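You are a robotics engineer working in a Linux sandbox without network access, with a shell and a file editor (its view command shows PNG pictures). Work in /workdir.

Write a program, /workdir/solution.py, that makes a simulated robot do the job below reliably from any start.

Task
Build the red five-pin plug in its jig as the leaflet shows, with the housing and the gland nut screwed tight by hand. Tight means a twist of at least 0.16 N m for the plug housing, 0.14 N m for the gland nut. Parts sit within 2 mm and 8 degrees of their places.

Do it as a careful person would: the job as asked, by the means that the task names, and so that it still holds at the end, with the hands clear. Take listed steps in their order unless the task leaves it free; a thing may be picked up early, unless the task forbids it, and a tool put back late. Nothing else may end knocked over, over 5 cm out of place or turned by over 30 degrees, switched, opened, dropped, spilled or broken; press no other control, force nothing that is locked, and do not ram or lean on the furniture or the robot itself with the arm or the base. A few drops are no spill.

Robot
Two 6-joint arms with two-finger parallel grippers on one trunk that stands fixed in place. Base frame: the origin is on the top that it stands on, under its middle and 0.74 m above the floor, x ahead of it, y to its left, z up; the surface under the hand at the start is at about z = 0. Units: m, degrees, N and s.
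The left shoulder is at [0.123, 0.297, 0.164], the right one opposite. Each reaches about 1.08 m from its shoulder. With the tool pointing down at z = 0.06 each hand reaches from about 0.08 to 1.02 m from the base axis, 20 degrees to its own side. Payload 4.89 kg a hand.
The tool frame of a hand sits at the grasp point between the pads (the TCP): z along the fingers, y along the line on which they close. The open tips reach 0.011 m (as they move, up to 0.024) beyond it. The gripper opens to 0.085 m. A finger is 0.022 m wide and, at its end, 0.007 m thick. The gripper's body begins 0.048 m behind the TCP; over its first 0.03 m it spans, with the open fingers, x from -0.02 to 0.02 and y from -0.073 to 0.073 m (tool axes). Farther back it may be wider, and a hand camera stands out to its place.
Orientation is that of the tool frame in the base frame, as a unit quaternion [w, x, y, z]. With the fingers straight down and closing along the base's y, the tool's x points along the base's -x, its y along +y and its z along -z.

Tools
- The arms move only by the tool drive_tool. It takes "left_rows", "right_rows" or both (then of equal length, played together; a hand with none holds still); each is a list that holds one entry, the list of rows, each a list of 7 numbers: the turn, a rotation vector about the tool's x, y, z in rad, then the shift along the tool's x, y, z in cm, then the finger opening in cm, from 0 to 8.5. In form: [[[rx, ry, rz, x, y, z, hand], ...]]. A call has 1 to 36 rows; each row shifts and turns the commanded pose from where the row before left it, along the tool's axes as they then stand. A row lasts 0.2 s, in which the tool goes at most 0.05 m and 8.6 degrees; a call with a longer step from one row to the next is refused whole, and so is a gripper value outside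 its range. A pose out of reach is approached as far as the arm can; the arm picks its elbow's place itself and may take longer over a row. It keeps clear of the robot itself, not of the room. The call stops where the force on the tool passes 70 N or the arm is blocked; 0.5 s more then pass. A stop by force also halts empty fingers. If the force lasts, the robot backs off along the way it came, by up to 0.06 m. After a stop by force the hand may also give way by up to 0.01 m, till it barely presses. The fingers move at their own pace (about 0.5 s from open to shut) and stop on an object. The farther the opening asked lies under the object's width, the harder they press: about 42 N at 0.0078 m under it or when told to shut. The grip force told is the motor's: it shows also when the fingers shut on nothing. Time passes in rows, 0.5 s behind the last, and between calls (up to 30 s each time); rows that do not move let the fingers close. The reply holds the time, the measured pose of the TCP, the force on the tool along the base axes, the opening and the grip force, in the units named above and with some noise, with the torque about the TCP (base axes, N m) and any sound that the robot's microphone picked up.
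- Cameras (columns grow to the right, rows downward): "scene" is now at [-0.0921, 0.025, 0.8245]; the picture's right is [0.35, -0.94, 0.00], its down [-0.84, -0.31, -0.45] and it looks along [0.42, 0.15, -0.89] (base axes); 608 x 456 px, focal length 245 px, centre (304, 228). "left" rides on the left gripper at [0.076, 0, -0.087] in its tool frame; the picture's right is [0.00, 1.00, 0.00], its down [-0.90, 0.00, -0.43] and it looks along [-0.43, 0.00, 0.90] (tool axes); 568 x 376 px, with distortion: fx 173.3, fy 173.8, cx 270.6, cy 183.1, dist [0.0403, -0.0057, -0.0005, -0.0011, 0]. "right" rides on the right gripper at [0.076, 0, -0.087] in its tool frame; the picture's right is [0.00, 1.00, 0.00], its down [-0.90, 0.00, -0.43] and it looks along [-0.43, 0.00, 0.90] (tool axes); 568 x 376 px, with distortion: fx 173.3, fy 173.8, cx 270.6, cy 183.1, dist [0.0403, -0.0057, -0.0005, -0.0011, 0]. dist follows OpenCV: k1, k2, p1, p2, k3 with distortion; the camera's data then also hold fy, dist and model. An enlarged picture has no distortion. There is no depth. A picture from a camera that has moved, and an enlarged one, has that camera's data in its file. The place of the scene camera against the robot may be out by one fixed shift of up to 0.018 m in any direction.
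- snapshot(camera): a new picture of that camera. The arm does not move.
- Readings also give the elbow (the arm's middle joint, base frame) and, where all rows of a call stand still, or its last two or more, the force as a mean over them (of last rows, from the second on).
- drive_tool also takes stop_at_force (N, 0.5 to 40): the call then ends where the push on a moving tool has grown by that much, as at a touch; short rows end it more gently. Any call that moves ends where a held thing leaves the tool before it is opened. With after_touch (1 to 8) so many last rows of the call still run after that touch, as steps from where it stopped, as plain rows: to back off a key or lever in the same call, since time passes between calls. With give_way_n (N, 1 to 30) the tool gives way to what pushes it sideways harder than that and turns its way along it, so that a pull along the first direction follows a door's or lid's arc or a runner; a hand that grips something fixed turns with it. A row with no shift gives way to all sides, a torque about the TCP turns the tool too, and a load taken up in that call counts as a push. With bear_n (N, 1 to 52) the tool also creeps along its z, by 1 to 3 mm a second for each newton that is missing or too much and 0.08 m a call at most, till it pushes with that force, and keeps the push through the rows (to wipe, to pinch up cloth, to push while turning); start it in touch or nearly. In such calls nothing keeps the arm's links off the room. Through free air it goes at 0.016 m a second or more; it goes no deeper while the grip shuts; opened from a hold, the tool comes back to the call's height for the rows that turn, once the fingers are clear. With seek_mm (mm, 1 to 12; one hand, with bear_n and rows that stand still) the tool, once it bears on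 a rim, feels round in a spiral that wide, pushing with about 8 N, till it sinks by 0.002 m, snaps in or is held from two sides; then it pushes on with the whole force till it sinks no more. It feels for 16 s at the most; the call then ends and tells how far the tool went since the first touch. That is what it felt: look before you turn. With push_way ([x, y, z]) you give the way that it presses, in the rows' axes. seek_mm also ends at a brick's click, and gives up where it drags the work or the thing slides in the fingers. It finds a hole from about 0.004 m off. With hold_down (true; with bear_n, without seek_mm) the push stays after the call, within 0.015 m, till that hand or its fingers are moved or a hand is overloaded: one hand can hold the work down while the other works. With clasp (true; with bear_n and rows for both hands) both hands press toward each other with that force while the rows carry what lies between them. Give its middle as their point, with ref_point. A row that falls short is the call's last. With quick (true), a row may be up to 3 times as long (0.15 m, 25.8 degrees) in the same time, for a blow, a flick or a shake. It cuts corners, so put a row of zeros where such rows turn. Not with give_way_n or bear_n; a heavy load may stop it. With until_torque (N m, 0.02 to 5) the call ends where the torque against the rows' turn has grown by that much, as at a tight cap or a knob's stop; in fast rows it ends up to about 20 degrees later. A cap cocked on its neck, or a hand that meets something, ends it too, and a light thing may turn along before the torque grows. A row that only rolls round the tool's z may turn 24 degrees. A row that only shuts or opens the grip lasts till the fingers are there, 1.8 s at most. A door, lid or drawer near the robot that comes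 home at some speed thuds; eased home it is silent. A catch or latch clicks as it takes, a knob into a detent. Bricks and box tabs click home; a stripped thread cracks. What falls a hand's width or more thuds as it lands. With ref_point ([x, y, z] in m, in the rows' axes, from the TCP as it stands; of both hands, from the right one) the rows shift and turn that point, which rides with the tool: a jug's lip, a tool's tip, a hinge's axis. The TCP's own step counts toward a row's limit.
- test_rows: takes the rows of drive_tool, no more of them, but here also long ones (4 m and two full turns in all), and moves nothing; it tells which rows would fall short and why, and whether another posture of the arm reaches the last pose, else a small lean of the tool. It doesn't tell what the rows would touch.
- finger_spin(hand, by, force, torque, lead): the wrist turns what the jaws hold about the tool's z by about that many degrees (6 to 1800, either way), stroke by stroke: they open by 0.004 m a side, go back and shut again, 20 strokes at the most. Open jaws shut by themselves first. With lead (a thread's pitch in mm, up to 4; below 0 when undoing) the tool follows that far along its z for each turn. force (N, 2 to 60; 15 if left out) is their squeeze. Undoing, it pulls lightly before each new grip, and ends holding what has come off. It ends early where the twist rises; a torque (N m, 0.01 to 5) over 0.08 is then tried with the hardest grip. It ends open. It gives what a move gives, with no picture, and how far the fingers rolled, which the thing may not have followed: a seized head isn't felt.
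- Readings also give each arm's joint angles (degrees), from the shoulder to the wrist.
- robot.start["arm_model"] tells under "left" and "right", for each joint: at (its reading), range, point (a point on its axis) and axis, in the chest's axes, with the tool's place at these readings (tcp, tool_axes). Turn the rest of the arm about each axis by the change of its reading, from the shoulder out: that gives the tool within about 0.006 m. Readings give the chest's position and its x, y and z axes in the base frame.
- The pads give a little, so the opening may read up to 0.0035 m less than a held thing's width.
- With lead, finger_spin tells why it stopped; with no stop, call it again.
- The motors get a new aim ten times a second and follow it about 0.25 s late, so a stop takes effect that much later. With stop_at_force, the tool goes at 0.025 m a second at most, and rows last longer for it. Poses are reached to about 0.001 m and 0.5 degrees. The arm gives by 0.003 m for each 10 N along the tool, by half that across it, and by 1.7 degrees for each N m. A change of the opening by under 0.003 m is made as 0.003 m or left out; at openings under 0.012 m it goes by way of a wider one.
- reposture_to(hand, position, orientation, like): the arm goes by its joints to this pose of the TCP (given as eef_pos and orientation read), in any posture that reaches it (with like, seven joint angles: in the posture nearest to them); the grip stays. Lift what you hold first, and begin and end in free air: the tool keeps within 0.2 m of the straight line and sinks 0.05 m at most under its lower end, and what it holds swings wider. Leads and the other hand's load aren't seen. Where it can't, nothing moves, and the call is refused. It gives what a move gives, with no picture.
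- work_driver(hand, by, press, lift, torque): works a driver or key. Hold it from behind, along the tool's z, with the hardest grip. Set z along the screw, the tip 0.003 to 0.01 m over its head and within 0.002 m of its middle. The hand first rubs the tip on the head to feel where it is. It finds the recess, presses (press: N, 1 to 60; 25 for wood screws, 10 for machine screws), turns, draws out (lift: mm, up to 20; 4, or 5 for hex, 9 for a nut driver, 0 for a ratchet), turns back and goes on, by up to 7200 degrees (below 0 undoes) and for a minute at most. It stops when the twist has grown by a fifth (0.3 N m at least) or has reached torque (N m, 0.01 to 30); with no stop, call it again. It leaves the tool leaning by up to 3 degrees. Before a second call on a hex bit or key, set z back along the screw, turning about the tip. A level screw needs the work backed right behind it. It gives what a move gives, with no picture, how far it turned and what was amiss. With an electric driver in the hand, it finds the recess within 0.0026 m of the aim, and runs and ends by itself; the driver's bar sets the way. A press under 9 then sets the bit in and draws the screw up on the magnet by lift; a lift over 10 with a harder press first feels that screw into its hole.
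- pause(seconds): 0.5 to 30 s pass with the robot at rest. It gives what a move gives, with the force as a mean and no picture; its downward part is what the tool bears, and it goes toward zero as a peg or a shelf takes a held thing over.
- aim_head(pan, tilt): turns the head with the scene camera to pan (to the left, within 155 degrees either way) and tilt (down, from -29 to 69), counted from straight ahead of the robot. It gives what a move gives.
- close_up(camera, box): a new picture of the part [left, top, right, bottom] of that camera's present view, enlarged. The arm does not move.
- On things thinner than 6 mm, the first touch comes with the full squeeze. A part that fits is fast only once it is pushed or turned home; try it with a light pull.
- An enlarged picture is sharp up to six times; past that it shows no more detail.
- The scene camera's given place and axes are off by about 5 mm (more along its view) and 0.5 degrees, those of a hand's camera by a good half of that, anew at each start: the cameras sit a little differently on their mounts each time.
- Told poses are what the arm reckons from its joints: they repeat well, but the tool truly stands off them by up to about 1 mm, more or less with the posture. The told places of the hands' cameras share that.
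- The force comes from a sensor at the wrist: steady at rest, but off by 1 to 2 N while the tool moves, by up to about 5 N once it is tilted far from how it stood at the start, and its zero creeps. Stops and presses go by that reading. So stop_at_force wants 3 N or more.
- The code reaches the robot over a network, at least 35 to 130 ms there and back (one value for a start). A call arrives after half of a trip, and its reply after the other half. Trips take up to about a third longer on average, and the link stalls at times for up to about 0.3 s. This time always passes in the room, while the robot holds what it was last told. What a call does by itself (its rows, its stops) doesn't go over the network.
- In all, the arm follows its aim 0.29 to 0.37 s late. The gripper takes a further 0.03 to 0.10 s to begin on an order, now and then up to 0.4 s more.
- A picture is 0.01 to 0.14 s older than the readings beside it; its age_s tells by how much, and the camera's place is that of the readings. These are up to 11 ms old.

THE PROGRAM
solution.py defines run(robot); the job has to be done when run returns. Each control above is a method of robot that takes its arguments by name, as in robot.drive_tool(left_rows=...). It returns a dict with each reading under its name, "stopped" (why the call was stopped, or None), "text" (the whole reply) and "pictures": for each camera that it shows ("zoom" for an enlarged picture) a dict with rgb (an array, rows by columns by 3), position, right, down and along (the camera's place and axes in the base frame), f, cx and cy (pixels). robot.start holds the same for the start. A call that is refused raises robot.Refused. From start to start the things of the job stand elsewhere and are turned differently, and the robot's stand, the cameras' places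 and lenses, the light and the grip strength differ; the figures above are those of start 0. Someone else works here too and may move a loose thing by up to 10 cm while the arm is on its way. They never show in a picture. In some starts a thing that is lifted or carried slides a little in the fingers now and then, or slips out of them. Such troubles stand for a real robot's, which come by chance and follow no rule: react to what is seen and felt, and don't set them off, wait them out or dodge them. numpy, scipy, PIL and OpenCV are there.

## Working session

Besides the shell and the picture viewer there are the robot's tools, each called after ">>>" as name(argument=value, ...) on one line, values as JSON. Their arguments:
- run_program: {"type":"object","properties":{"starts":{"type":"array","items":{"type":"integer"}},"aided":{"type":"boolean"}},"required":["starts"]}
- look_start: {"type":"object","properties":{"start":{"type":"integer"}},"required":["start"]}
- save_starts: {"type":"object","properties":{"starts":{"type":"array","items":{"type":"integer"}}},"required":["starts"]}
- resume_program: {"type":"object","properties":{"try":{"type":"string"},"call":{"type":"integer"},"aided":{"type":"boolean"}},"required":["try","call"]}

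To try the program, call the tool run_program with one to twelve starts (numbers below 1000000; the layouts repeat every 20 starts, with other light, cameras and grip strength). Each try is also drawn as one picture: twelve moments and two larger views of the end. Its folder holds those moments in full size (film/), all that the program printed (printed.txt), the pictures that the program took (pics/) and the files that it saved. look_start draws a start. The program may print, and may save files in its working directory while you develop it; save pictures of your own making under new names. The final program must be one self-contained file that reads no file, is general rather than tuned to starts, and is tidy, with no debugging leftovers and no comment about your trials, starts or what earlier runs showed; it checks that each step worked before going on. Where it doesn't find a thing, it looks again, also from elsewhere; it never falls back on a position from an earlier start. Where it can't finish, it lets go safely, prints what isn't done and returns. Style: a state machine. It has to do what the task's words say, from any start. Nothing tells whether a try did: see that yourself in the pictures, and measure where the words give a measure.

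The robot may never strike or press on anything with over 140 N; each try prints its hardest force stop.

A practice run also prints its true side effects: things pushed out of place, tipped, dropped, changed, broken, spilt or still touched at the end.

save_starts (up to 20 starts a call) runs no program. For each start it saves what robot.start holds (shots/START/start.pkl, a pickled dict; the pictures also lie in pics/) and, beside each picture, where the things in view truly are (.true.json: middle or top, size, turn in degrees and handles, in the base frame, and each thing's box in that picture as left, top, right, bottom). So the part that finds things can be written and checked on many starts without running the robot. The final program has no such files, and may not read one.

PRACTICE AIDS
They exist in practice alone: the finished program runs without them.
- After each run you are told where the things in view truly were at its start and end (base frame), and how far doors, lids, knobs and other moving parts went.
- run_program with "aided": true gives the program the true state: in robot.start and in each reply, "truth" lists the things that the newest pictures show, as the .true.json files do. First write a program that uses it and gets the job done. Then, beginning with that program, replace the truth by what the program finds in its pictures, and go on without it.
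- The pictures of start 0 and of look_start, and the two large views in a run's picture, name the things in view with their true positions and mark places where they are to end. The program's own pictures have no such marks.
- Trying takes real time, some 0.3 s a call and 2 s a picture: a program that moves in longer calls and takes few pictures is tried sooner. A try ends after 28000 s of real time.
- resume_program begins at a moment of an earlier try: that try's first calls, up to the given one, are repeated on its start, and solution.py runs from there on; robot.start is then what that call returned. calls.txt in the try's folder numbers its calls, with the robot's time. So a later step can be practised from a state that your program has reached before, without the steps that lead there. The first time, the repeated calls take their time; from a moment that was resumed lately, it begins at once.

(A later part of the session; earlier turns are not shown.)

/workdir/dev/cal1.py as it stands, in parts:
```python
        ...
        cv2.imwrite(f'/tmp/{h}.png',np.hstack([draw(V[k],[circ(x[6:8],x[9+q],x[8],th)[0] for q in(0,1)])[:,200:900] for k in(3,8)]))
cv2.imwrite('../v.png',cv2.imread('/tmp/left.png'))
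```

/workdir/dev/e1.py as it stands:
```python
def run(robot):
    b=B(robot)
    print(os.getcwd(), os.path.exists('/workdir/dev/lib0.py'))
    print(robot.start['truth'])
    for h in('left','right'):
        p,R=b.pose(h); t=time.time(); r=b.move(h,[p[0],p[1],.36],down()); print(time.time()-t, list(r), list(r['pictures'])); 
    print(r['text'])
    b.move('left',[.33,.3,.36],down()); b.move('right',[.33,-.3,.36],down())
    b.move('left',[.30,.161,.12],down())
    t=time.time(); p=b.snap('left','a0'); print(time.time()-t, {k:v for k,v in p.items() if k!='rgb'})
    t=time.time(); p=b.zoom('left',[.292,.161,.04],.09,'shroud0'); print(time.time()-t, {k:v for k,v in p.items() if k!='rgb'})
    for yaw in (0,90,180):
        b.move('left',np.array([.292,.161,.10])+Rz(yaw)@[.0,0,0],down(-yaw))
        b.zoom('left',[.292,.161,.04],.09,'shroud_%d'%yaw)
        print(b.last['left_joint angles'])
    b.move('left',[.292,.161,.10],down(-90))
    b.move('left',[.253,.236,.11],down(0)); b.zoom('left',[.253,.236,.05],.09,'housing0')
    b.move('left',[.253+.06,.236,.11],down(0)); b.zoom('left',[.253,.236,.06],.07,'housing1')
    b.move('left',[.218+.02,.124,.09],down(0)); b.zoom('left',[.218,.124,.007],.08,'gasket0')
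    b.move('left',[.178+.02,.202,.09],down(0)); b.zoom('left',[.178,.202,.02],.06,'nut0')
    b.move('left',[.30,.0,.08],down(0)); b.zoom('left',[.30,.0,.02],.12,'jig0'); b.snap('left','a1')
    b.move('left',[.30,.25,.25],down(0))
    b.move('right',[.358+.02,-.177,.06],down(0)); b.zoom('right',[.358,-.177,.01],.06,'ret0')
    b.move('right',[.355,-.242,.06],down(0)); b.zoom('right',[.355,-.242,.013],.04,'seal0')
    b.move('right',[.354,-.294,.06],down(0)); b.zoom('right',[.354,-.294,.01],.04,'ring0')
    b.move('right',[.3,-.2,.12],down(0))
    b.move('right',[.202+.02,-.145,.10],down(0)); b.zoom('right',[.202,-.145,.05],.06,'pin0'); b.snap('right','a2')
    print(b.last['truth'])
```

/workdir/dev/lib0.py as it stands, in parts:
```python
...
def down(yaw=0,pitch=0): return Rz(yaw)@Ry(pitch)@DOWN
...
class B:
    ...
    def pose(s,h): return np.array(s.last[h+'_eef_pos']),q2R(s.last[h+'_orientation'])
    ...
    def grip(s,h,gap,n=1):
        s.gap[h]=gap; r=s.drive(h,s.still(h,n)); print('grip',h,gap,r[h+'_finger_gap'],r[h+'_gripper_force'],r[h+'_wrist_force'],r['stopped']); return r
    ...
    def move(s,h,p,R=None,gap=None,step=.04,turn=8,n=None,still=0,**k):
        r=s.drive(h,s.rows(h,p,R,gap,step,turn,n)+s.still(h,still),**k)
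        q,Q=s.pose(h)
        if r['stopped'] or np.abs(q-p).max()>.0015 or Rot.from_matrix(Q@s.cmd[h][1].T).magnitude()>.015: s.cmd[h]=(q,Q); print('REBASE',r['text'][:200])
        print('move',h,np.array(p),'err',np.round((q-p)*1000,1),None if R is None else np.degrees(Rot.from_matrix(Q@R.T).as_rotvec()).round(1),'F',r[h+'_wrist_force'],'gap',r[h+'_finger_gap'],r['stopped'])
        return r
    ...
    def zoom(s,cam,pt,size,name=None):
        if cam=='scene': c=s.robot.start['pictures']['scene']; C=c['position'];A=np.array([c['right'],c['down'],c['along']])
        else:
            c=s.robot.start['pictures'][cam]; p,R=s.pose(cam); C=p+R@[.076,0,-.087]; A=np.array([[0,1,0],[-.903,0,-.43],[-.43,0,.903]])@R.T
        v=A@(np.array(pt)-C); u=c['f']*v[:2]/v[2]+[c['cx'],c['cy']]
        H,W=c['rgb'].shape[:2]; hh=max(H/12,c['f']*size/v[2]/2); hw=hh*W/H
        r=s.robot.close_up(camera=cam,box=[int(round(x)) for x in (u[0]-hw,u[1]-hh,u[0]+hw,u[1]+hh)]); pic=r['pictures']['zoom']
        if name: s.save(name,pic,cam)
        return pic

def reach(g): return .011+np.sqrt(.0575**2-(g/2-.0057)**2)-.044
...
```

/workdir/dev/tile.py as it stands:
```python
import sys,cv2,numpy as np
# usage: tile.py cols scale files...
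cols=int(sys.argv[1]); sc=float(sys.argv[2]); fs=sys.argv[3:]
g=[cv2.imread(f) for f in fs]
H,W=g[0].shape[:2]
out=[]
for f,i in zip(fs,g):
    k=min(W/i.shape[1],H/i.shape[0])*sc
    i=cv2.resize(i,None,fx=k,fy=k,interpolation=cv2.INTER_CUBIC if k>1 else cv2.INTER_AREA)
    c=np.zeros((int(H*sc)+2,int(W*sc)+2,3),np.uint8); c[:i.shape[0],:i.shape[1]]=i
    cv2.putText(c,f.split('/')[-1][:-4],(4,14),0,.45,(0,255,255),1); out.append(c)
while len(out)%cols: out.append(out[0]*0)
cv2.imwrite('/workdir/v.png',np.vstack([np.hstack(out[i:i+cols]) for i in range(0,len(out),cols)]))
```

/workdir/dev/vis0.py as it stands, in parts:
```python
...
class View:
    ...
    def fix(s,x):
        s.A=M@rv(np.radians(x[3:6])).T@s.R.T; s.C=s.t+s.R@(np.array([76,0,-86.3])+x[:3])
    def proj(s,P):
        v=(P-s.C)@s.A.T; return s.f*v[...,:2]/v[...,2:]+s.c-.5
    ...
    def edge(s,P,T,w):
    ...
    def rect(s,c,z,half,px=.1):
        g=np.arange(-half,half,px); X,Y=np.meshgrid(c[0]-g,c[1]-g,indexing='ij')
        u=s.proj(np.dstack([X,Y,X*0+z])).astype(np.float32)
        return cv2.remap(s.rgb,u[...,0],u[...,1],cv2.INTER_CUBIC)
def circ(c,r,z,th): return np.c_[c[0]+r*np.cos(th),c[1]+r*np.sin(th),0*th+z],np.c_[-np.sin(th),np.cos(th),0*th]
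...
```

View /workdir/v.png

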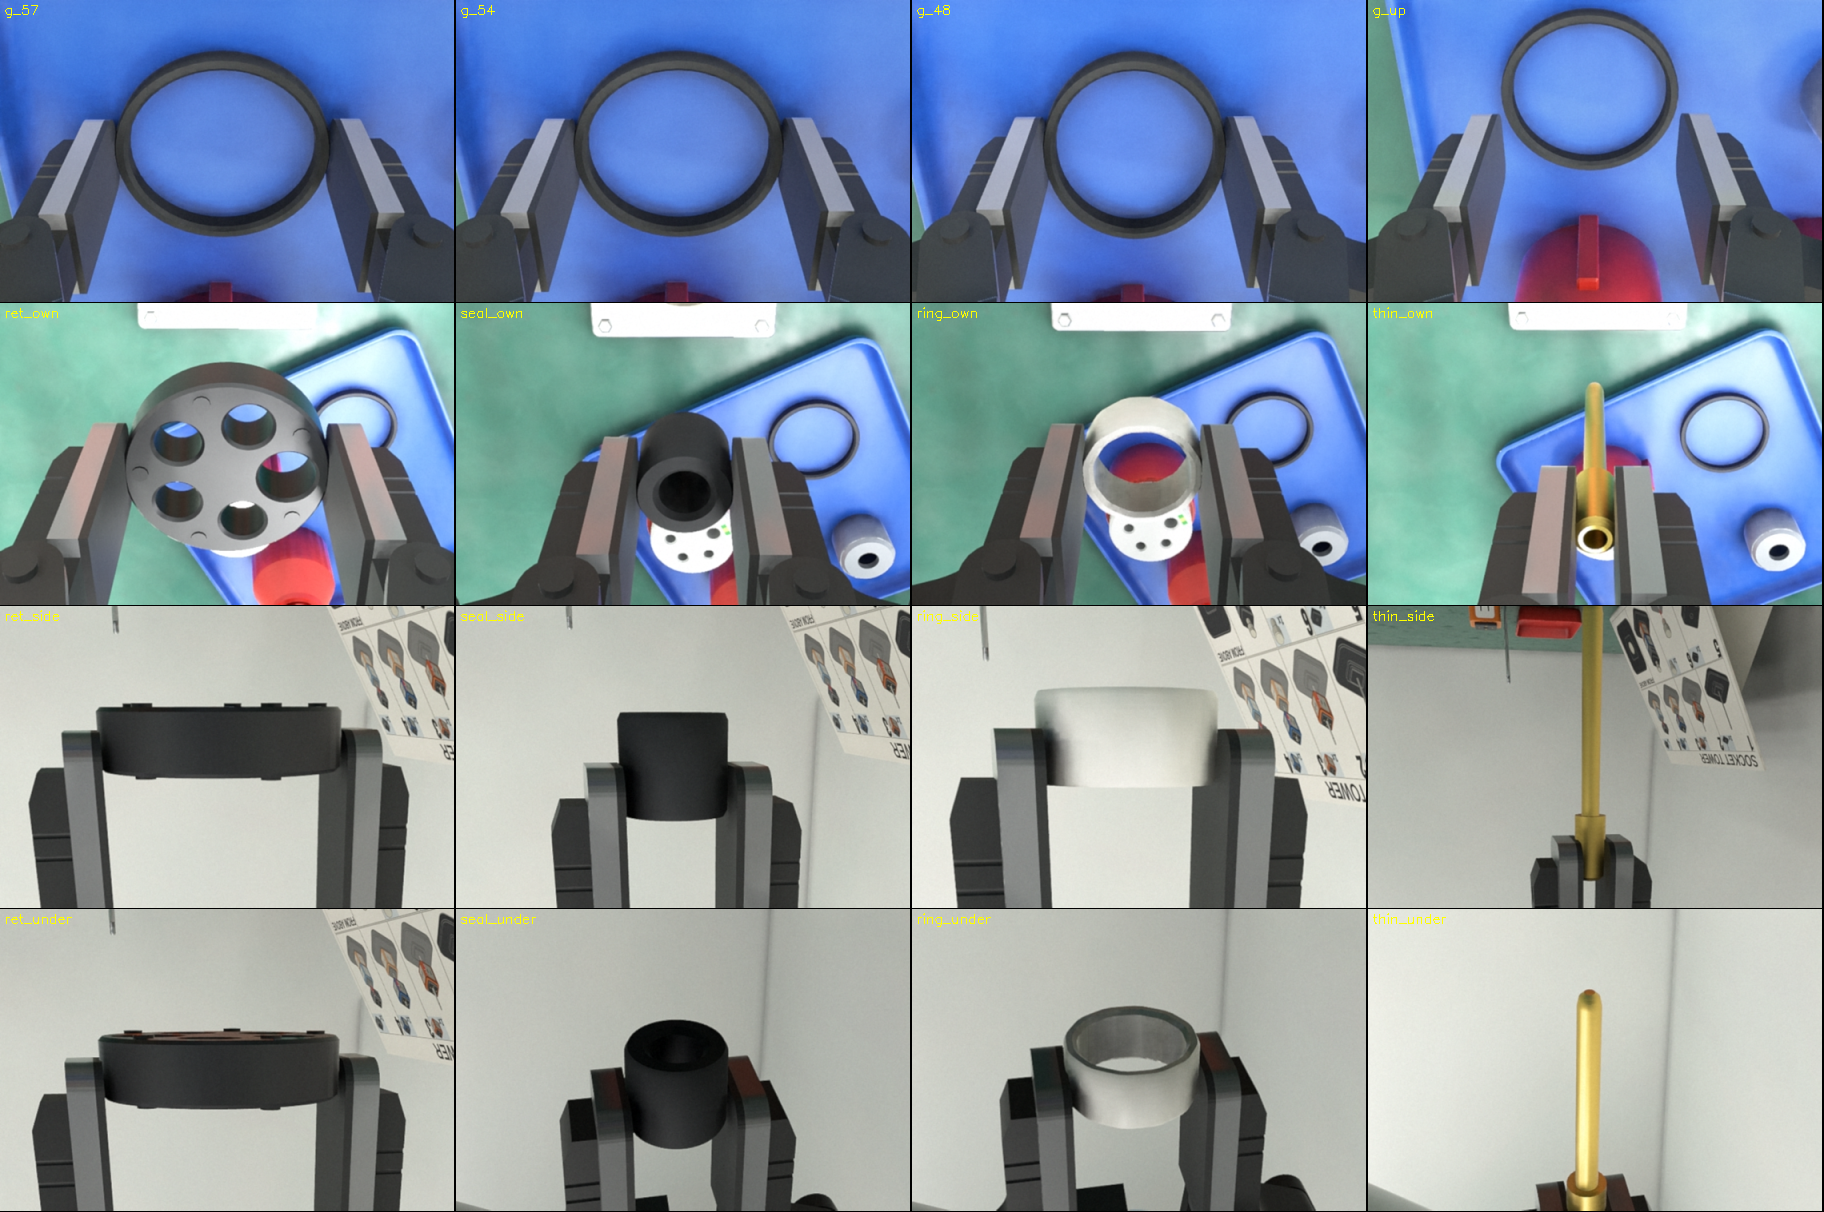

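```bash
cd /workdir/dev; cat > prof.py <<'E'
from vis0 import *
FIX={'left':np.array([0.843,0.305,-3.33,-0.48,0.012,0.106]),'right':np.array([-0.646,0.272,3.709,0.179,0.006,-0.032])}
def side(run,name,holder,obs,z0,z1,r,px):
    own=View(f'../runs/{run}/{name}_own.pkl'); v=View(f'../runs/{run}/{name}_side.pkl'); v.fix(FIX[obs])
    c=own.t; d=(v.C-c)*[1,1,0]; D=np.linalg.norm(d); d/=D; e=np.array([-d[1],d[0],0])
    zs=np.arange(z1,z0,-px); xs=np.arange(-r,r,px); Z,X=np.meshgrid(zs,xs,indexing='ij')
    u=v.proj(np.array([c[0],c[1],200])+X[...,None]*e+Z[...,None]*[0,0,1]).astype(np.float32)
    im=cv2.remap(v.rgb,u[...,0],u[...,1],cv2.INTER_CUBIC)[:,:,::-1].copy()
    im=(255*(im/255.)**.6).astype(np.uint8)
    ov=im.copy()
    for z in range(z0,z1,2):
        y=int((z1-z)/px); cv2.line(ov,(0,y),(im.shape[1],y),(0,255,255) if z%10 else (255,0,0),1)
        if z%4==0: cv2.putText(im,str(z),(0,y),0,.4,(255,0,0),1);cv2.putText(ov,str(z),(0,y),0,.4,(255,0,0),1)
    for x in range(-r,r,2):
        y=int((x+r)/px); cv2.line(ov,(y,0),(y,im.shape[0]),(0,255,255) if x%10 else (255,0,0),1)
    print(name,'dist',D,'cam z',v.C[2]-200,'tcp z',c[2]-200)
    return cv2.addWeighted(im,.7,ov,.3,0)
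if __name__=='__main__':
    a=[side('007_start2',n,'left','right',-2,70,32,.1) for n in('shroud','housing','nut')]
    b=[side('008_start2',n,'right','left',0,26,24,.1) for n in('ret','seal','ring')]
    b=np.hstack(b); a=np.hstack(a); b=np.pad(b,((0,0),(0,a.shape[1]-b.shape[1]),(0,0)))
    cv2.imwrite('../v.png',np.vstack([a,b]))
E
python3 prof.py
```

```text
shroud dist 157.8094558562158 cam z 23.64318057822487 tcp z 52.099999999999994
housing dist 157.69461216733404 cam z 23.626978338952455 tcp z 37.69999999999999
nut dist 157.73937977228772 cam z 23.681791533733588 tcp z 36.900000000000006
ret dist 172.71720470777566 cam z 3.735898219921296 tcp z 30.400000000000006
seal dist 169.73950105858114 cam z 2.910530755252239 tcp z 38.30000000000001
ring dist 139.67799301365304 cam z 10.796077698982742 tcp z 32.80000000000001
```

View /workdir/v.png

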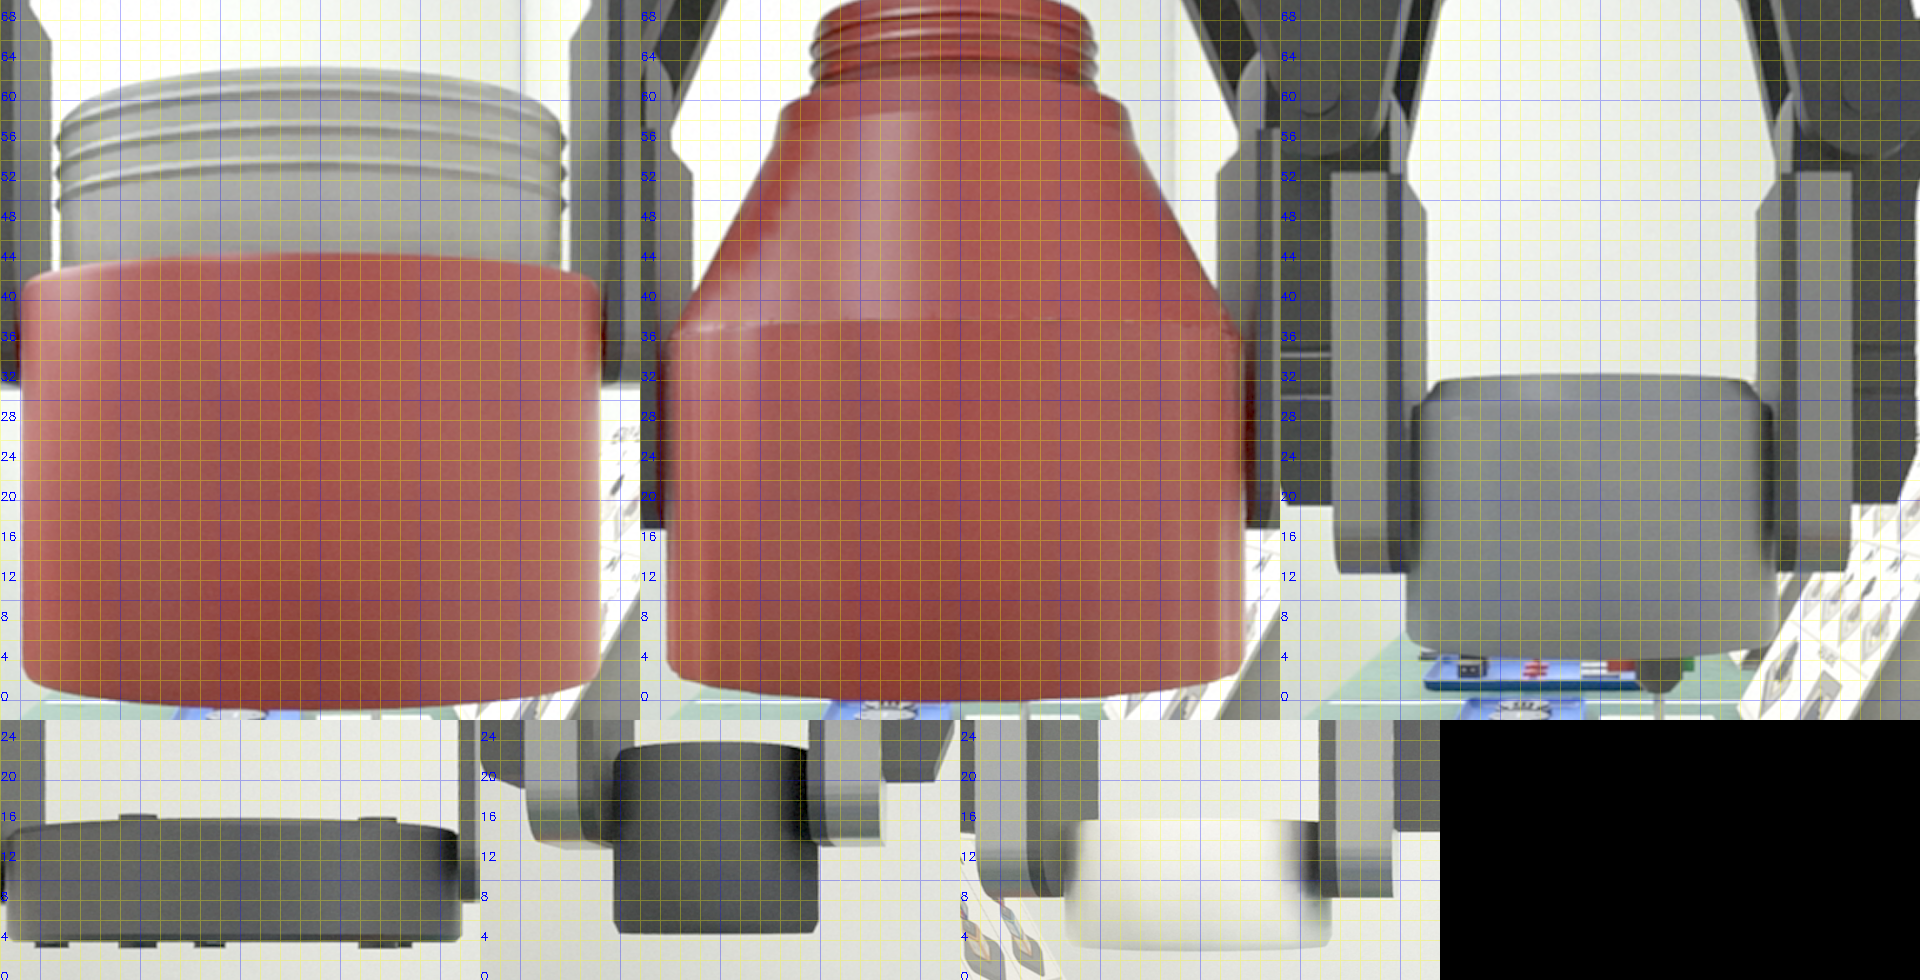

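```bash
cd /workdir/dev; cat > top.py <<'E'
from vis0 import *
from prof import FIX
def fitc(v,c,r,z,ws=(6,3,2,2),free=True,arc=(0,360)):
    x=np.array([*c,r],float); th=np.radians(np.arange(*arc,4.))
    for w in ws:
        u,n,b,ok=v.edge(*circ(x[:2],x[2],z,th),w)
        f=lambda x:(((v.proj(circ(x[:2],x[2],z,th)[0])-u)*n).sum(1))[ok]
        x=least_squares(f,x,loss='cauchy',f_scale=.4).x
    return x,np.median(abs(f(x)))
def V(n,h,run='003_start2'):
    v=View(f'../runs/{run}/{n}.pkl'); v.fix(FIX[h]); return v
if __name__=='__main__':
  for n in('shroud0','shroud_0','shroud_90','shroud_180'):
    v=V(n,'left'); H=[]
    for k in range(5):
        a=np.radians(180+27+72*k); x,e=fitc(v,np.array([292,161])+13*np.array([np.cos(a),np.sin(a)]),3.8 if k==0 else 2.8,56.3); H.append(x)
    H=np.array(H); c=H[:,:2].mean(0); d=H[:,:2]-c
    print(n,c,np.hypot(*d.T),(np.degrees(np.arctan2(d[:,1],d[:,0]))-180-72*np.arange(5))%360,H[:,2])
  v=V('ret0','right'); H=[]
  for k in range(5):
        a=np.radians(180-2+72*k); x,e=fitc(v,np.array([358.3,-177.3])+13*np.array([np.cos(a),np.sin(a)]),6 if k==0 else 5,15,ws=(8,4,2,2)); H.append(x)
  H=np.array(H); c=H[:,:2].mean(0); d=H[:,:2]-c
  print('ret',c,np.hypot(*d.T),(np.degrees(np.arctan2(d[:,1],d[:,0]))-180-72*np.arange(5))%360,H[:,2])
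  ims=[]
  for n,h,c,z,half in(('shroud_0','left',(292,161),57,32),('housing1','left',(253,236),67,32),('gasket0','left',(218,124),10,32),('nut0','left',(178,202),29,32),('ret0','right',(358,-177),15.5,32),('seal0','right',(355,-242),22,16),('ring0','right',(354,-294),16,16),('pin0','right',(202,-145),71,8)):
    im=V(n,h).rect(c,z,half,half/230)[:460,:460,::-1].copy(); im=(255*(im/255.)**.7).astype(np.uint8)
    for r in range(0,half,1 if half<20 else 2):
        for s in(-1,1):
            x=int(230+s*r*230/half); L=8 if r%10==0 else 3; cv2.line(im,(x,230-L),(x,230+L),(0,255,255),1); cv2.line(im,(230-L,x),(230+L,x),(0,255,255),1)
    ims.append(im)
  cv2.imwrite('../v.png',np.vstack([np.hstack(ims[:4]),np.hstack(ims[4:])]))
E
python3 top.py
```

```text
shroud0 [293.044 161.062] [14.021 12.902 13.423 12.757 13.067] [26.058 28.494 27.771 26.196 25.472] [4.    2.03  1.875 1.647 1.963]
shroud_0 [292.415 161.247] [13.891 12.872 13.601 13.319 12.95 ] [22.687 29.449 26.963 24.417 30.818] [3.674 1.776 1.495 1.609 2.292]
shroud_90 [293.803 161.465] [12.931 13.157 13.545 12.694 13.284] [26.767 28.31  27.697 29.047 28.077] [3.965 2.947 2.952 2.873 3.441]
shroud_180 [293.172 161.55 ] [12.466 13.156 12.43  12.162 12.914] [27.442 30.432 25.198 31.818 23.579] [3.951 2.954 2.511 1.854 2.942]
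ret [ 357.723 -176.689] [13.19  13.244 13.235 13.242 13.208] [358.237 357.562 357.987 358.18  357.697] [6.309 5.259 5.214 5.213 5.097]
```

View /workdir/v.png

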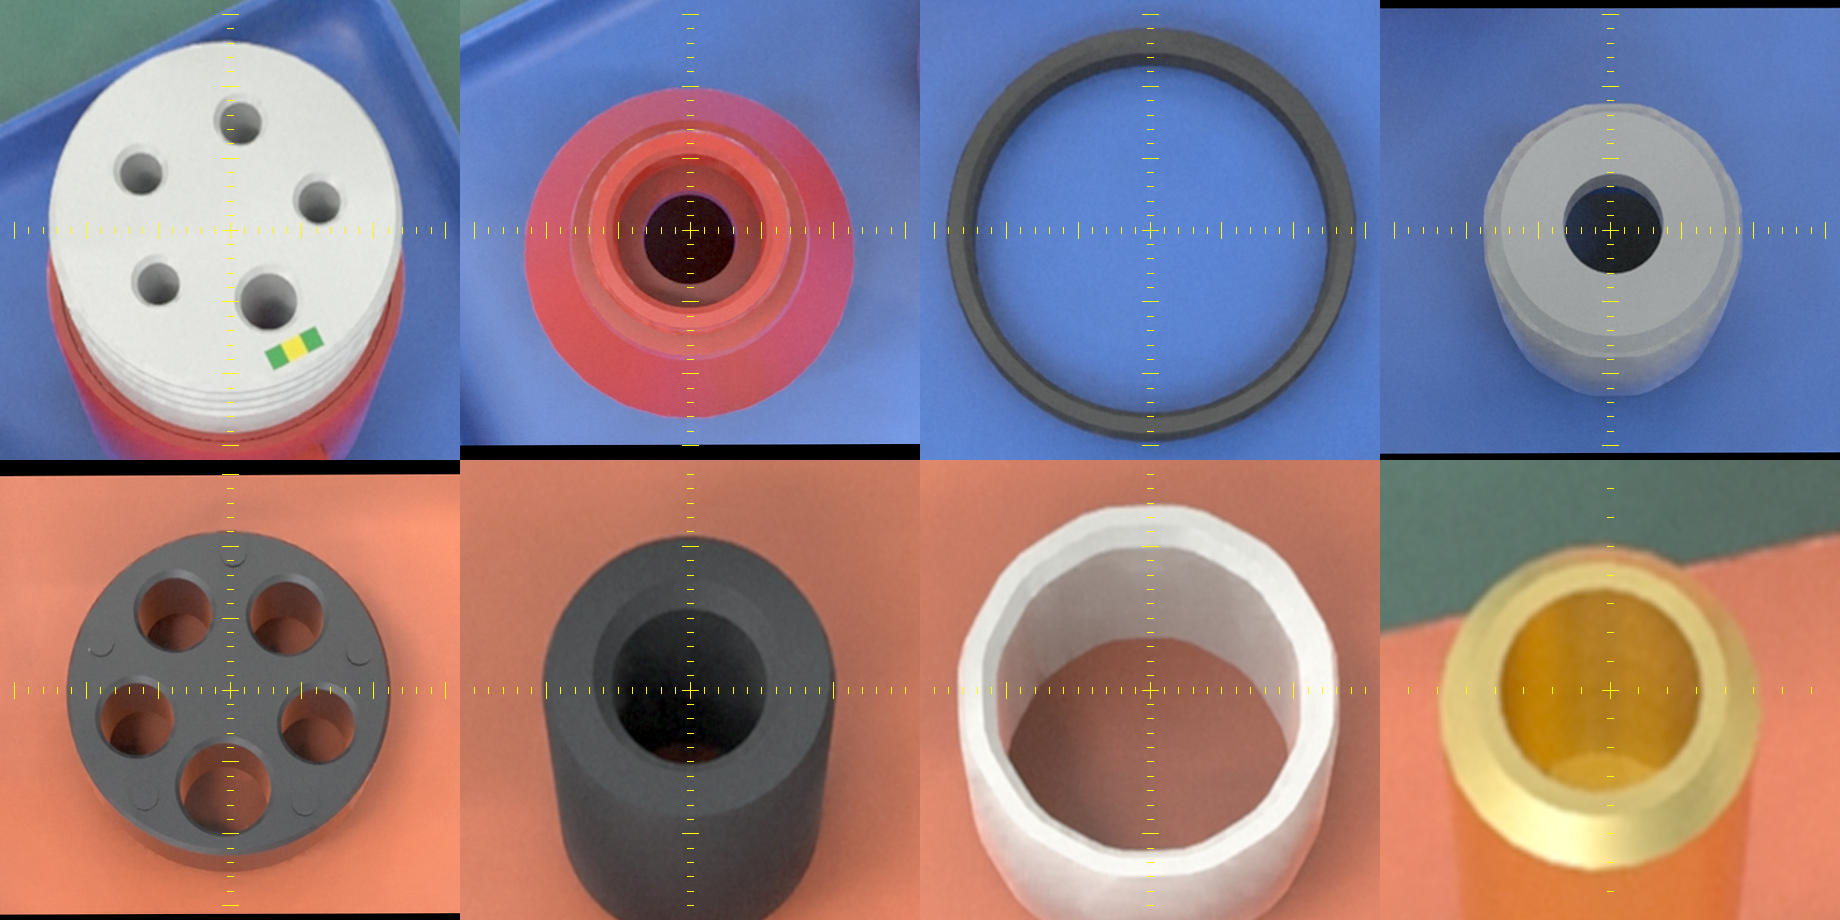

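```bash
cd /workdir/dev; python3 - <<'E'
s=open('lib0.py').read()
s=s.replace("print('REBASE',r['text'][:200])","print('REBASE')")
s=s.replace("'gap',r[h+'_finger_gap'],r['stopped'])","'gap',r[h+'_finger_gap'],str(r['stopped'])[:40],[l for l in r['text'].split('\\n') if 'sound' in l or 'heard' in l or 'microph' in l])")
s+='''
def tz(r,n): return [(t['centre'],t['yaw'],t['tilt'],t['foot_top_z']) for t in r.get('truth',[]) if t['name']==n]
'''
open('lib0.py','w').write(s)
E
cat > e7.py <<'E'
def run(robot):
    b=B(robot)
    for h in('left','right'):
        p,R=b.pose(h); r=b.move(h,[p[0],p[1],.38],down())
    b.move('left',[.3,.3,.3],down()); b.move('right',[.3,-.3,.3],down())
    J=np.array([.300,0])
    h='left'; xy=[.2937,.1616]; yaw=27.5; z=.032+reach(.056)
    b.move(h,[*xy,.12],down(yaw),gap=.072); b.move(h,[*xy,z],down(yaw),step=.02,still=1); b.grip(h,0)
    b.move(h,[*xy,z+.04],down(yaw),step=.02); b.move(h,[*J,z+.04],down(0),step=.02); b.move(h,[*J,z+.026],down(0),still=2)
    b.zoom(h,[*J,.05],.1,'s0')
    b.move(h,[*J,z],down(0),step=.002,stop_at_force=8); print('shroud foot',b.pose(h)[0][2]-z+.004)
    b.grip(h,.072); b.move(h,[*J,.12],down(0)); r=robot.snapshot(camera=h); print(tz(r,'plug shroud'))
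    b.zoom(h,[*J,.05],.1,'s1')
    # gasket by its wall
    G=np.array([.218,.124]); rw=.0252; z=.0068+reach(.006)
    b.move(h,[G[0],G[1]+rw,.12],down(0),gap=.02); b.move(h,[G[0],G[1]+rw,z],down(0),step=.02,still=2); b.zoom(h,[*G,.007],.08,'g0')
    b.grip(h,0); b.zoom(h,[*G,.007],.08,'g1')
    b.move(h,[G[0],G[1]+rw,z+.08],down(0),step=.02,still=1); b.zoom(h,[*G,.087],.08,'g2')
    b.move(h,[J[0],J[1]+rw,z+.08],down(0),step=.02,still=1)
    b.move(h,[J[0],J[1]+rw,z+.065],down(0),step=.02,still=1); b.zoom(h,[*J,.07],.08,'g3'); r=robot.snapshot(camera=h); print(tz(r,'gasket'))
    b.move(h,[J[0],J[1]+rw,z+.05],down(0),step=.001,stop_at_force=4); b.zoom(h,[*J,.065],.08,'g4'); r=robot.snapshot(camera=h); print(tz(r,'gasket'))
    p=b.pose(h)[0]; b.move(h,p+[0,0,.001],down(0))
    b.grip(h,.014); b.zoom(h,[*J,.065],.08,'g5'); r=robot.snapshot(camera=h); print(tz(r,'gasket'))
    b.move(h,p+[0,0,.03],down(0)); b.zoom(h,[*J,.06],.08,'g6'); r=robot.snapshot(camera=h); print(tz(r,'gasket'))
E
cat lib0.py e7.py > ../solution.py
```

```text
(no output)
```

>>> run_program(starts=[2], aided=true)

```text
start 2: the program ran to its end; ended at 42 s after 37 calls; force stops 0; side effects: none; picture: runs/009_start2/film.png
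truly, at the start (base frame, m): plug shroud middle [0.292, 0.161, 0.031], turned -63.0 degrees; pin retainer middle [0.358, -0.177, 0.01], turned -92.0 degrees; gasket middle [0.218, 0.124, 0.007], turned -63.0 degrees; cable seal middle [0.355, -0.242, 0.013], turned -92.0 degrees; clamp ring middle [0.354, -0.294, 0.01], turned -92.0 degrees; thick earth pin middle [0.202, -0.145, 0.038], turned -78.0 degrees; plug housing middle [0.253, 0.236, 0.036], turned -63.0 degrees; gland nut middle [0.178, 0.202, 0.017], turned -63.0 degrees; five-pin plug leaflet middle [0.579, -0.029, 0.133], turned -92.0 degrees; tower leaflet middle [0.614, -0.78, 0.133], turned -90.0 degrees
truly, at the end (base frame, m): plug shroud middle [0.298, 0.0, 0.039], turned -90.0 degrees; pin retainer middle [0.358, -0.177, 0.01], turned -92.0 degrees; gasket middle [0.301, 0.001, 0.052], turned -67.0 degrees; cable seal middle [0.355, -0.242, 0.013], turned -92.0 degrees; clamp ring middle [0.354, -0.294, 0.01], turned -92.0 degrees; thick earth pin middle [0.202, -0.145, 0.038], turned -78.0 degrees; thin pin middle [0.189, -0.086, 0.038], turned -78.0 degrees; thin pin middle [0.196, -0.115, 0.038], turned -78.0 degrees; thin pin middle [0.208, -0.174, 0.038], turned -78.0 degrees; thin pin middle [0.215, -0.203, 0.038], turned -78.0 degrees; plug housing middle [0.253, 0.236, 0.036], turned -63.0 degrees; gland nut middle [0.178, 0.202, 0.017], turned -63.0 degrees; housing tray middle [0.236, 0.181, 0.007], turned -63.0 degrees; pin holder middle [0.202, -0.145, 0.014], turned -78.0 degrees; five-pin plug leaflet middle [0.579, -0.029, 0.133], turned -92.0 degrees; gland tray middle [0.356, -0.232, 0.007], turned -92.0 degrees
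3] gap 0.0851 None []
move right [ 0.6529 -0.428   0.38  ] err [-0.2  0.3  0.5] [-0.1 -0.2  0. ] F [0.5, 0.2, 0.4] gap 0.0851 None []
move left [0.3 0.3 0.3] err [ 0.   0.1 -0.7] [-0.2 -0.2  0. ] F [0.2, 1.0, 0.2] gap 0.0851 None []
move right [ 0.3 -0.3  0.3] err [-0.7 -0.2  0.6] [-0.1 -0.3  0. ] F [1.9, 0.2, 0.2] gap 0.0851 None []
move left [0.2937 0.1616 0.12  ] err [-0.6  0.3 -0.2] [0.3 0.3 0. ] F [0.0, 1.3, -0.3] gap 0.0724 None []
move left [0.2937 0.1616 0.052 ] err [ 0.2 -0.1 -0.1] [0.1 0.1 0. ] F [-0.1, 0.8, -0.1] gap 0.0724 None []
grip left 0 0.0561 27.4 [0.0, 1.0, -0.2] None
move left [0.2937 0.1616 0.092 ] err [-0.3  0.1  0.1] [0. 0. 0.] F [-0.3, 0.6, -1.1] gap 0.0561 None []
move left [0.3   0.    0.092] err [ 0.  -0.6 -0.4] [ 0.2 -0.2  0.2] F [0.0, 0.7, -0.8] gap 0.0561 None []
move left [0.3   0.    0.078] err [-0.1 -0.4 -0.2] [ 0.2 -0.2  0.3] F [-0.3, 0.5, -0.8] gap 0.0561 None []
REBASE
move left [0.3   0.    0.052] err [-0.4 -0.5  8.4] [ 0.1 -0.1  0.2] F [0.1, 0.7, 0.7] gap 0.0561 stopped in row 13 (left hand): the force []
shroud foot 0.012400377359833962
grip left 0.072 0.0719 0.1 [0.4, 1.1, 0.1] None
move left [0.3  0.   0.12] err [ 0.2  0.5 -0.2] [-0.2  0.2 -0.2] F [0.5, 1.5, -0.7] gap 0.0719 None []
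[([0.298, 0.0, 0.039], -90.0, 0, [0.012, 0.065])]
move left [0.218  0.1492 0.12  ] err [ 1.2  0.8 -0.3] [-0.5  0.2 -0.2] F [0.2, 0.3, -0.8] gap 0.0205 None []
move left [0.218  0.1492 0.0312] err [ 0.9  0.5 -0.6] [-0.2  0.3 -0.2] F [0.2, 1.4, -0.3] gap 0.0205 None []
grip left 0 0.0055 26.3 [0.3, 1.6, -0.3] None
move left [0.218  0.1492 0.1112] err [ 1.   0.7 -0.3] [-0.2  0.3 -0.2] F [0.1, 0.1, -0.3] gap 0.0055 None []
move left [0.3    0.0252 0.1112] err [ 0.4  0.3 -0.3] [-0.2  0.3 -0.2] F [-0.7, 1.5, -0.3] gap 0.0055 None []
move left [0.3    0.0252 0.0962] err [ 0.5  0.2 -0.2] [-0.2  0.3 -0.2] F [-0.2, 0.4, -0.3] gap 0.0055 None []
[([0.3, 0.0, 0.073], -68.0, 1, [0.069, 0.076])]
REBASE
move left [0.3    0.0252 0.0812] err [0.7 0.1 8.1] [-0.2  0.2 -0.2] F [0.2, 1.1, 1.1] gap 0.0055 stopped in row 10 (left hand): the force []
[([0.3, 0.0, 0.066], -68.0, 1, [0.063, 0.07])]
move left [0.3007 0.0253 0.0903] err [-0.1  0.   0.1] [-0.1 -0.2 -0.2] F [0.0, 1.3, 0.0] gap 0.0055 None []
grip left 0.014 0.0141 0.0 [-0.1, 1.1, 0.4] None
[([0.301, 0.001, 0.052], -67.0, 0, [0.049, 0.055])]
move left [0.3007 0.0253 0.1193] err [-0.7  0.2  0.3] [-0.2 -0.3 -0.2] F [0.2, 0.7, -0.7] gap 0.0141 None []
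[([0.301, 0.001, 0.052], -67.0, 0, [0.049, 0.055])]
```

```bash
cd /workdir/runs/009_start2; head -16 printed.txt | cut -c1-200;  python3 ../../dev/tile.py 3 .8 s0.png s1.png g[0-6].png
```

```text
move left [0.6296 0.0336 0.38  ] err [-0.1  0.1 -0.2] [-0.1 -0.1  0. ] F [0.0, 0.7, -0.3] gap 0.0851 None []
move right [ 0.6529 -0.428   0.38  ] err [-0.2  0.3  0.5] [-0.1 -0.2  0. ] F [0.5, 0.2, 0.4] gap 0.0851 None []
move left [0.3 0.3 0.3] err [ 0.   0.1 -0.7] [-0.2 -0.2  0. ] F [0.2, 1.0, 0.2] gap 0.0851 None []
move right [ 0.3 -0.3  0.3] err [-0.7 -0.2  0.6] [-0.1 -0.3  0. ] F [1.9, 0.2, 0.2] gap 0.0851 None []
move left [0.2937 0.1616 0.12  ] err [-0.6  0.3 -0.2] [0.3 0.3 0. ] F [0.0, 1.3, -0.3] gap 0.0724 None []
move left [0.2937 0.1616 0.052 ] err [ 0.2 -0.1 -0.1] [0.1 0.1 0. ] F [-0.1, 0.8, -0.1] gap 0.0724 None []
grip left 0 0.0561 27.4 [0.0, 1.0, -0.2] None
move left [0.2937 0.1616 0.092 ] err [-0.3  0.1  0.1] [0. 0. 0.] F [-0.3, 0.6, -1.1] gap 0.0561 None []
move left [0.3   0.    0.092] err [ 0.  -0.6 -0.4] [ 0.2 -0.2  0.2] F [0.0, 0.7, -0.8] gap 0.0561 None []
move left [0.3   0.    0.078] err [-0.1 -0.4 -0.2] [ 0.2 -0.2  0.3] F [-0.3, 0.5, -0.8] gap 0.0561 None []
REBASE
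move left [0.3   0.    0.052] err [-0.4 -0.5  8.4] [ 0.1 -0.1  0.2] F [0.1, 0.7, 0.7] gap 0.0561 stopped in row 13 (left hand): the force []
shroud foot 0.012400377359833962
grip left 0.072 0.0719 0.1 [0.4, 1.1, 0.1] None
move left [0.3  0.   0.12] err [ 0.2  0.5 -0.2] [-0.2  0.2 -0.2] F [0.5, 1.5, -0.7] gap 0.0719 None []
[([0.298, 0.0, 0.039], -90.0, 0, [0.012, 0.065])]
```

View /workdir/v.png

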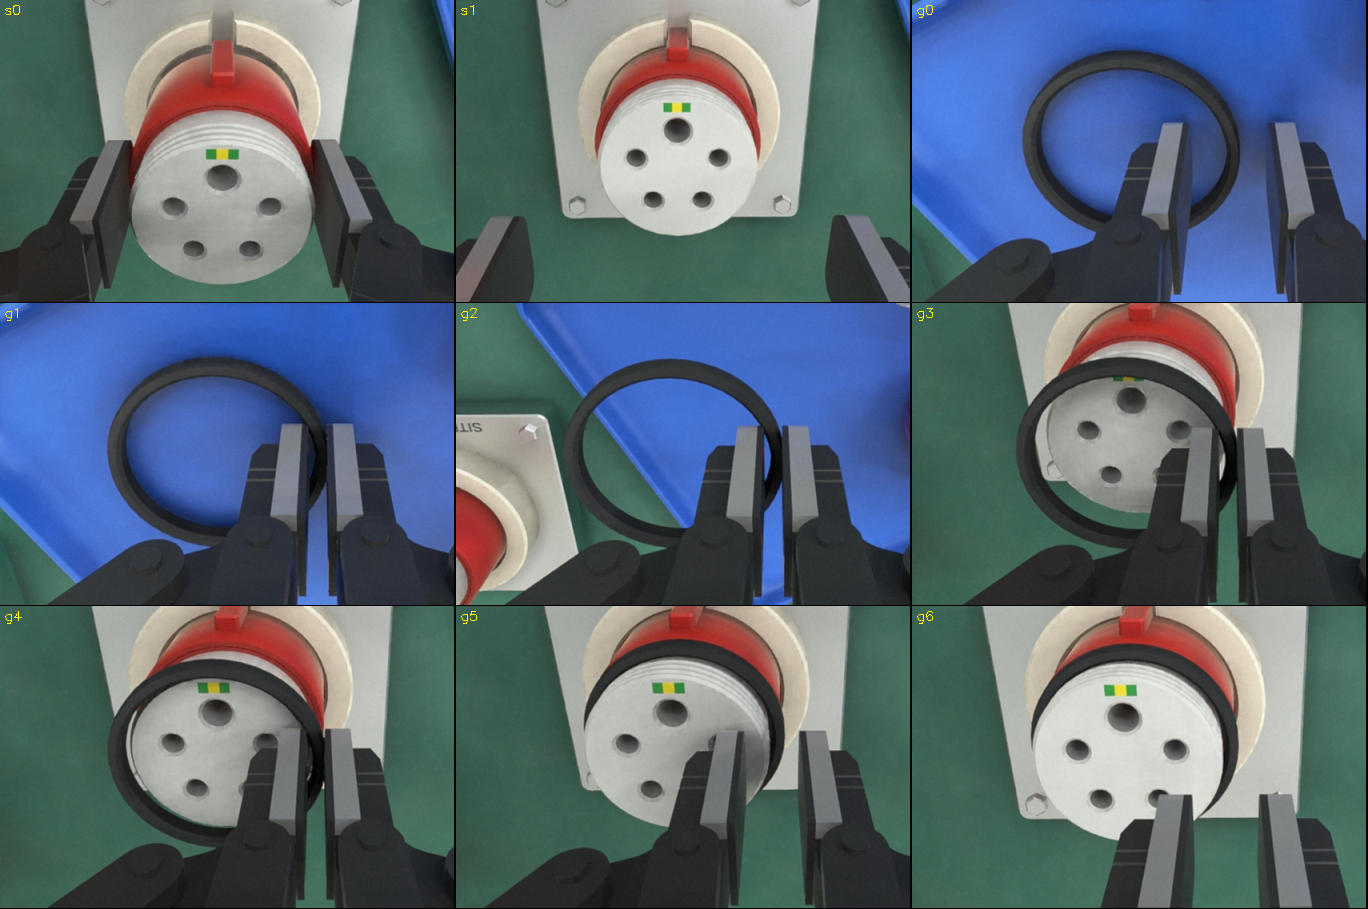

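```bash
cd /workdir/dev; python3 - <<'E'
s=open('lib0.py').read()
s=s.replace("c=s.robot.start['pictures'][cam]; p,R","c=dict(f=173.3,cx=270.6,cy=183.1,rgb=np.zeros((376,568))); p,R")
s=s.replace("print('move',h,np.array(p),'err'","if r['stopped'] or k: print('move',h,np.array(p),'err'")
s+='''
def extra(r): return [l for l in r['text'].split('\\n') if not l.startswith(('left_','right_','chest','head pan','time_s','left joints','right joints'))]
'''
open('lib0.py','w').write(s)
E
tail -3 ../runs/009_start2/calls.txt
cat > e8.py <<'E'
def run(robot):
    b=B(robot)
    J=np.array([.3002,0.0002])
    b.move('left',[.3,.03,.2],down()); b.move('left',[.3,.3,.2],down())
    h='right'
    def see(n,name): print(name,tz(robot.snapshot(camera=h),name))
    pins=[(.202,-.145),(.189,-.086),(.1955,-.1155),(.208,-.174),(.215,-.203)]
    for k,xy in enumerate(pins):
        z=.063+reach(.01); a=np.radians(180+72*k); T=J+.01325*np.array([np.cos(a),np.sin(a)])
        b.move(h,[*xy,.15],down(0),gap=.02); b.move(h,[*xy,z],down(0),step=.02,still=1); b.grip(h,0)
        b.move(h,[*xy,z+.08],down(0),step=.02); b.move(h,[*T,z+.08],down(0),step=.02); b.move(h,[*T,z+.065],down(0),still=2)
        if k<2: b.zoom(h,[*T,.085],.06,'p%d'%k)
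        b.move(h,[*T,z+(.0 if k==0 else .0205)],down(0),step=.003,stop_at_force=5); print('head top at',b.pose(h)[0][2]-z+.071,extra(b.last))
        b.grip(h,.02); print(extra(b.last)); b.move(h,[*T,.15],down(0)); see(h,'thin pin' if k else 'thick earth pin')
    b.zoom(h,[*J,.07],.08,'p5')
    xy=[.3577,-.1767]; z=.008+reach(.045)
    b.move(h,[*xy,.15],down(-2),gap=.06); b.move(h,[*xy,z],down(-2),step=.02,still=1); b.grip(h,0)
    b.move(h,[*xy,z+.095],down(-2),step=.02); b.move(h,[*J,z+.095],down(0),step=.02); b.move(h,[*J,z+.085],down(0),still=2); b.zoom(h,[*J,.09],.07,'r0')
    b.move(h,[*J,z+.055],down(0),step=.002,stop_at_force=5); print('ret foot',b.pose(h)[0][2]-z+.004,extra(b.last))
    b.grip(h,.06); b.move(h,[*J,.15],down(0)); see(h,'pin retainer'); b.zoom(h,[*J,.07],.08,'r1')
    b.move(h,[.3,-.3,.2],down(0))
    h='left'; xy=[.253,.236]; z=.024+reach(.057)
    b.move(h,[*xy,.15],down(0),gap=.072); b.move(h,[*xy,z],down(0),step=.02,still=1); b.grip(h,0)
    b.move(h,[*xy,z+.1],down(0),step=.02); b.move(h,[*J,z+.1],down(0),step=.02); b.move(h,[*J,z+.085],down(0),still=2); b.zoom(h,[*J,.1],.1,'h0')
    b.move(h,[*J,z+.045],down(0),step=.002,stop_at_force=5); print('housing foot',b.pose(h)[0][2]-z+.004,extra(b.last)); see(h,'plug housing'); b.zoom(h,[*J,.08],.1,'h1')
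E
cat lib0.py e8.py > ../solution.py
```

```text
35 42.0 s drive_tool
36 42.0 s close_up
37 42.2 s snapshot
```

>>> resume_program(try="009_start2", call=37, aided=true)

```text
start 2: the program ran to its end; ended at 164 s after 78 calls; force stops 0; side effects: sp housing is still touched; picture: runs/010_start2/film.png
truly, at the start (base frame, m): plug shroud middle [0.292, 0.161, 0.031], turned -63.0 degrees; pin retainer middle [0.358, -0.177, 0.01], turned -92.0 degrees; gasket middle [0.218, 0.124, 0.007], turned -63.0 degrees; cable seal middle [0.355, -0.242, 0.013], turned -92.0 degrees; clamp ring middle [0.354, -0.294, 0.01], turned -92.0 degrees; thick earth pin middle [0.202, -0.145, 0.038], turned -78.0 degrees; plug housing middle [0.253, 0.236, 0.036], turned -63.0 degrees; gland nut middle [0.178, 0.202, 0.017], turned -63.0 degrees; five-pin plug leaflet middle [0.579, -0.029, 0.133], turned -92.0 degrees; tower leaflet middle [0.614, -0.78, 0.133], turned -90.0 degrees
truly, at the end (base frame, m): plug shroud middle [0.298, 0.0, 0.039], turned -89.0 degrees; gasket middle [0.301, 0.001, 0.053], turned -67.0 degrees; cable seal middle [0.355, -0.242, 0.013], turned -92.0 degrees; clamp ring middle [0.354, -0.294, 0.01], turned -92.0 degrees; plug housing middle [0.302, 0.0, 0.094], turned -63.0 degrees; gland nut middle [0.178, 0.202, 0.017], turned -63.0 degrees; pin holder middle [0.202, -0.145, 0.014], turned -78.0 degrees; housing tray middle [0.236, 0.181, 0.007], turned -63.0 degrees; gland tray middle [0.356, -0.232, 0.007], turned -92.0 degrees; five-pin plug leaflet middle [0.579, -0.029, 0.133], turned -92.0 degrees; tower lid middle [0.275, -0.54, 0.007], turned -90.0 degrees; scorched tier middle [0.38, -0.54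, 0.021], turned -90.0 degrees; charger tier middle [0.275, -0.64, 0.015], turned -90.0 degrees; socket tier middle [0.38, -0.64, 0.021], turned -90.0 degrees
 0, [0.016, 0.083]), ([0.196, -0.115, 0.038], -78.0, 0, [0.004, 0.071]), ([0.208, -0.174, 0.038], -78.0, 0, [0.004, 0.071]), ([0.215, -0.203, 0.038], -78.0, 0, [0.004, 0.071])]
grip right 0 0.0084 28.3 [0.1, -0.2, 0.3] None
move right [ 0.3109 -0.0076  0.108 ] err [ 0.1 -0.  -0.5] [0. 0. 0.] F [0.8, 0.0, 0.1] gap 0.0084 None []
head top at 0.09100426102744655 []
grip right 0.02 0.0205 0.0 [1.0, -0.1, 0.2] None
[]
thin pin [([0.296, -0.013, 0.05], -69.0, 0, [0.016, 0.083]), ([0.311, -0.008, 0.05], -76.0, 0, [0.016, 0.083]), ([0.208, -0.174, 0.038], -78.0, 0, [0.004, 0.071]), ([0.215, -0.203, 0.038], -78.0, 0, [0.004, 0.071])]
grip right 0 0.0084 28.1 [0.6, 0.4, 0.5] None
move right [0.3109 0.008  0.108 ] err [-0.   0.1  0.1] [0. 0. 0.] F [1.1, -0.3, 0.8] gap 0.0084 None []
head top at 0.09160426102744655 []
grip right 0.02 0.0205 0.1 [1.2, -0.1, 1.1] None
[]
thin pin [([0.296, -0.013, 0.05], -69.0, 0, [0.016, 0.083]), ([0.311, -0.008, 0.05], -76.0, 0, [0.016, 0.083]), ([0.311, 0.008, 0.05], -70.0, 0, [0.016, 0.083]), ([0.215, -0.203, 0.038], -78.0, 0, [0.004, 0.071])]
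grip right 0 0.0084 27.1 [0.8, 0.6, 0.7] None
move right [0.2961 0.0128 0.108 ] err [-0.1  0.4  0.1] [0. 0. 0.] F [0.8, 0.3, 0.8] gap 0.0084 None []
head top at 0.09160426102744655 []
grip right 0.02 0.0205 0.1 [1.2, 0.3, 0.8] None
[]
thin pin [([0.296, -0.013, 0.05], -69.0, 0, [0.016, 0.083]), ([0.311, -0.008, 0.05], -76.0, 0, [0.016, 0.083]), ([0.311, 0.008, 0.05], -69.0, 0, [0.016, 0.083]), ([0.296, 0.013, 0.05], -77.0, 0, [0.016, 0.083])]
grip right 0 0.0449 27.9 [1.4, 1.5, 0.4] None
REBASE
move right [0.3002 0.0002 0.085 ] err [ 0.2 -0.2  5.8] [ 0.3  0.  -0.1] F [1.0, 0.5, 0.9] gap 0.0449 stopped in row 15 (right hand): the forc []
ret foot 0.06480900073648416 ["stopped in row 15 (right hand): the force on the tool changed by as much as was asked; the commanded pose now lies on the row's line, as far along as the tool got"]
grip right 0.06 0.0605 0.1 [1.0, 0.4, 1.0] None
pin retainer [([0.301, 0.0, 0.071], -90.0, 0, [0.065, 0.077])]
REBASE
grip left 0 0.0568 27.4 [-0.2, 0.9, -0.1] None
REBASE
move left [0.3002 0.0002 0.0888] err [ 0.6 -0.7 13.6] [0.2 0.1 0.2] F [-0.7, 0.7, 0.7] gap 0.0563 stopped in row 16 (left hand): the force []
housing foot 0.0626135434036343 ["stopped in row 16 (left hand): the force on the tool changed by as much as was asked; the commanded pose now lies on the row's line, as far along as the tool got"]
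plug housing [([0.302, 0.0, 0.094], -63.0, 2, [0.061, 0.126])]
```

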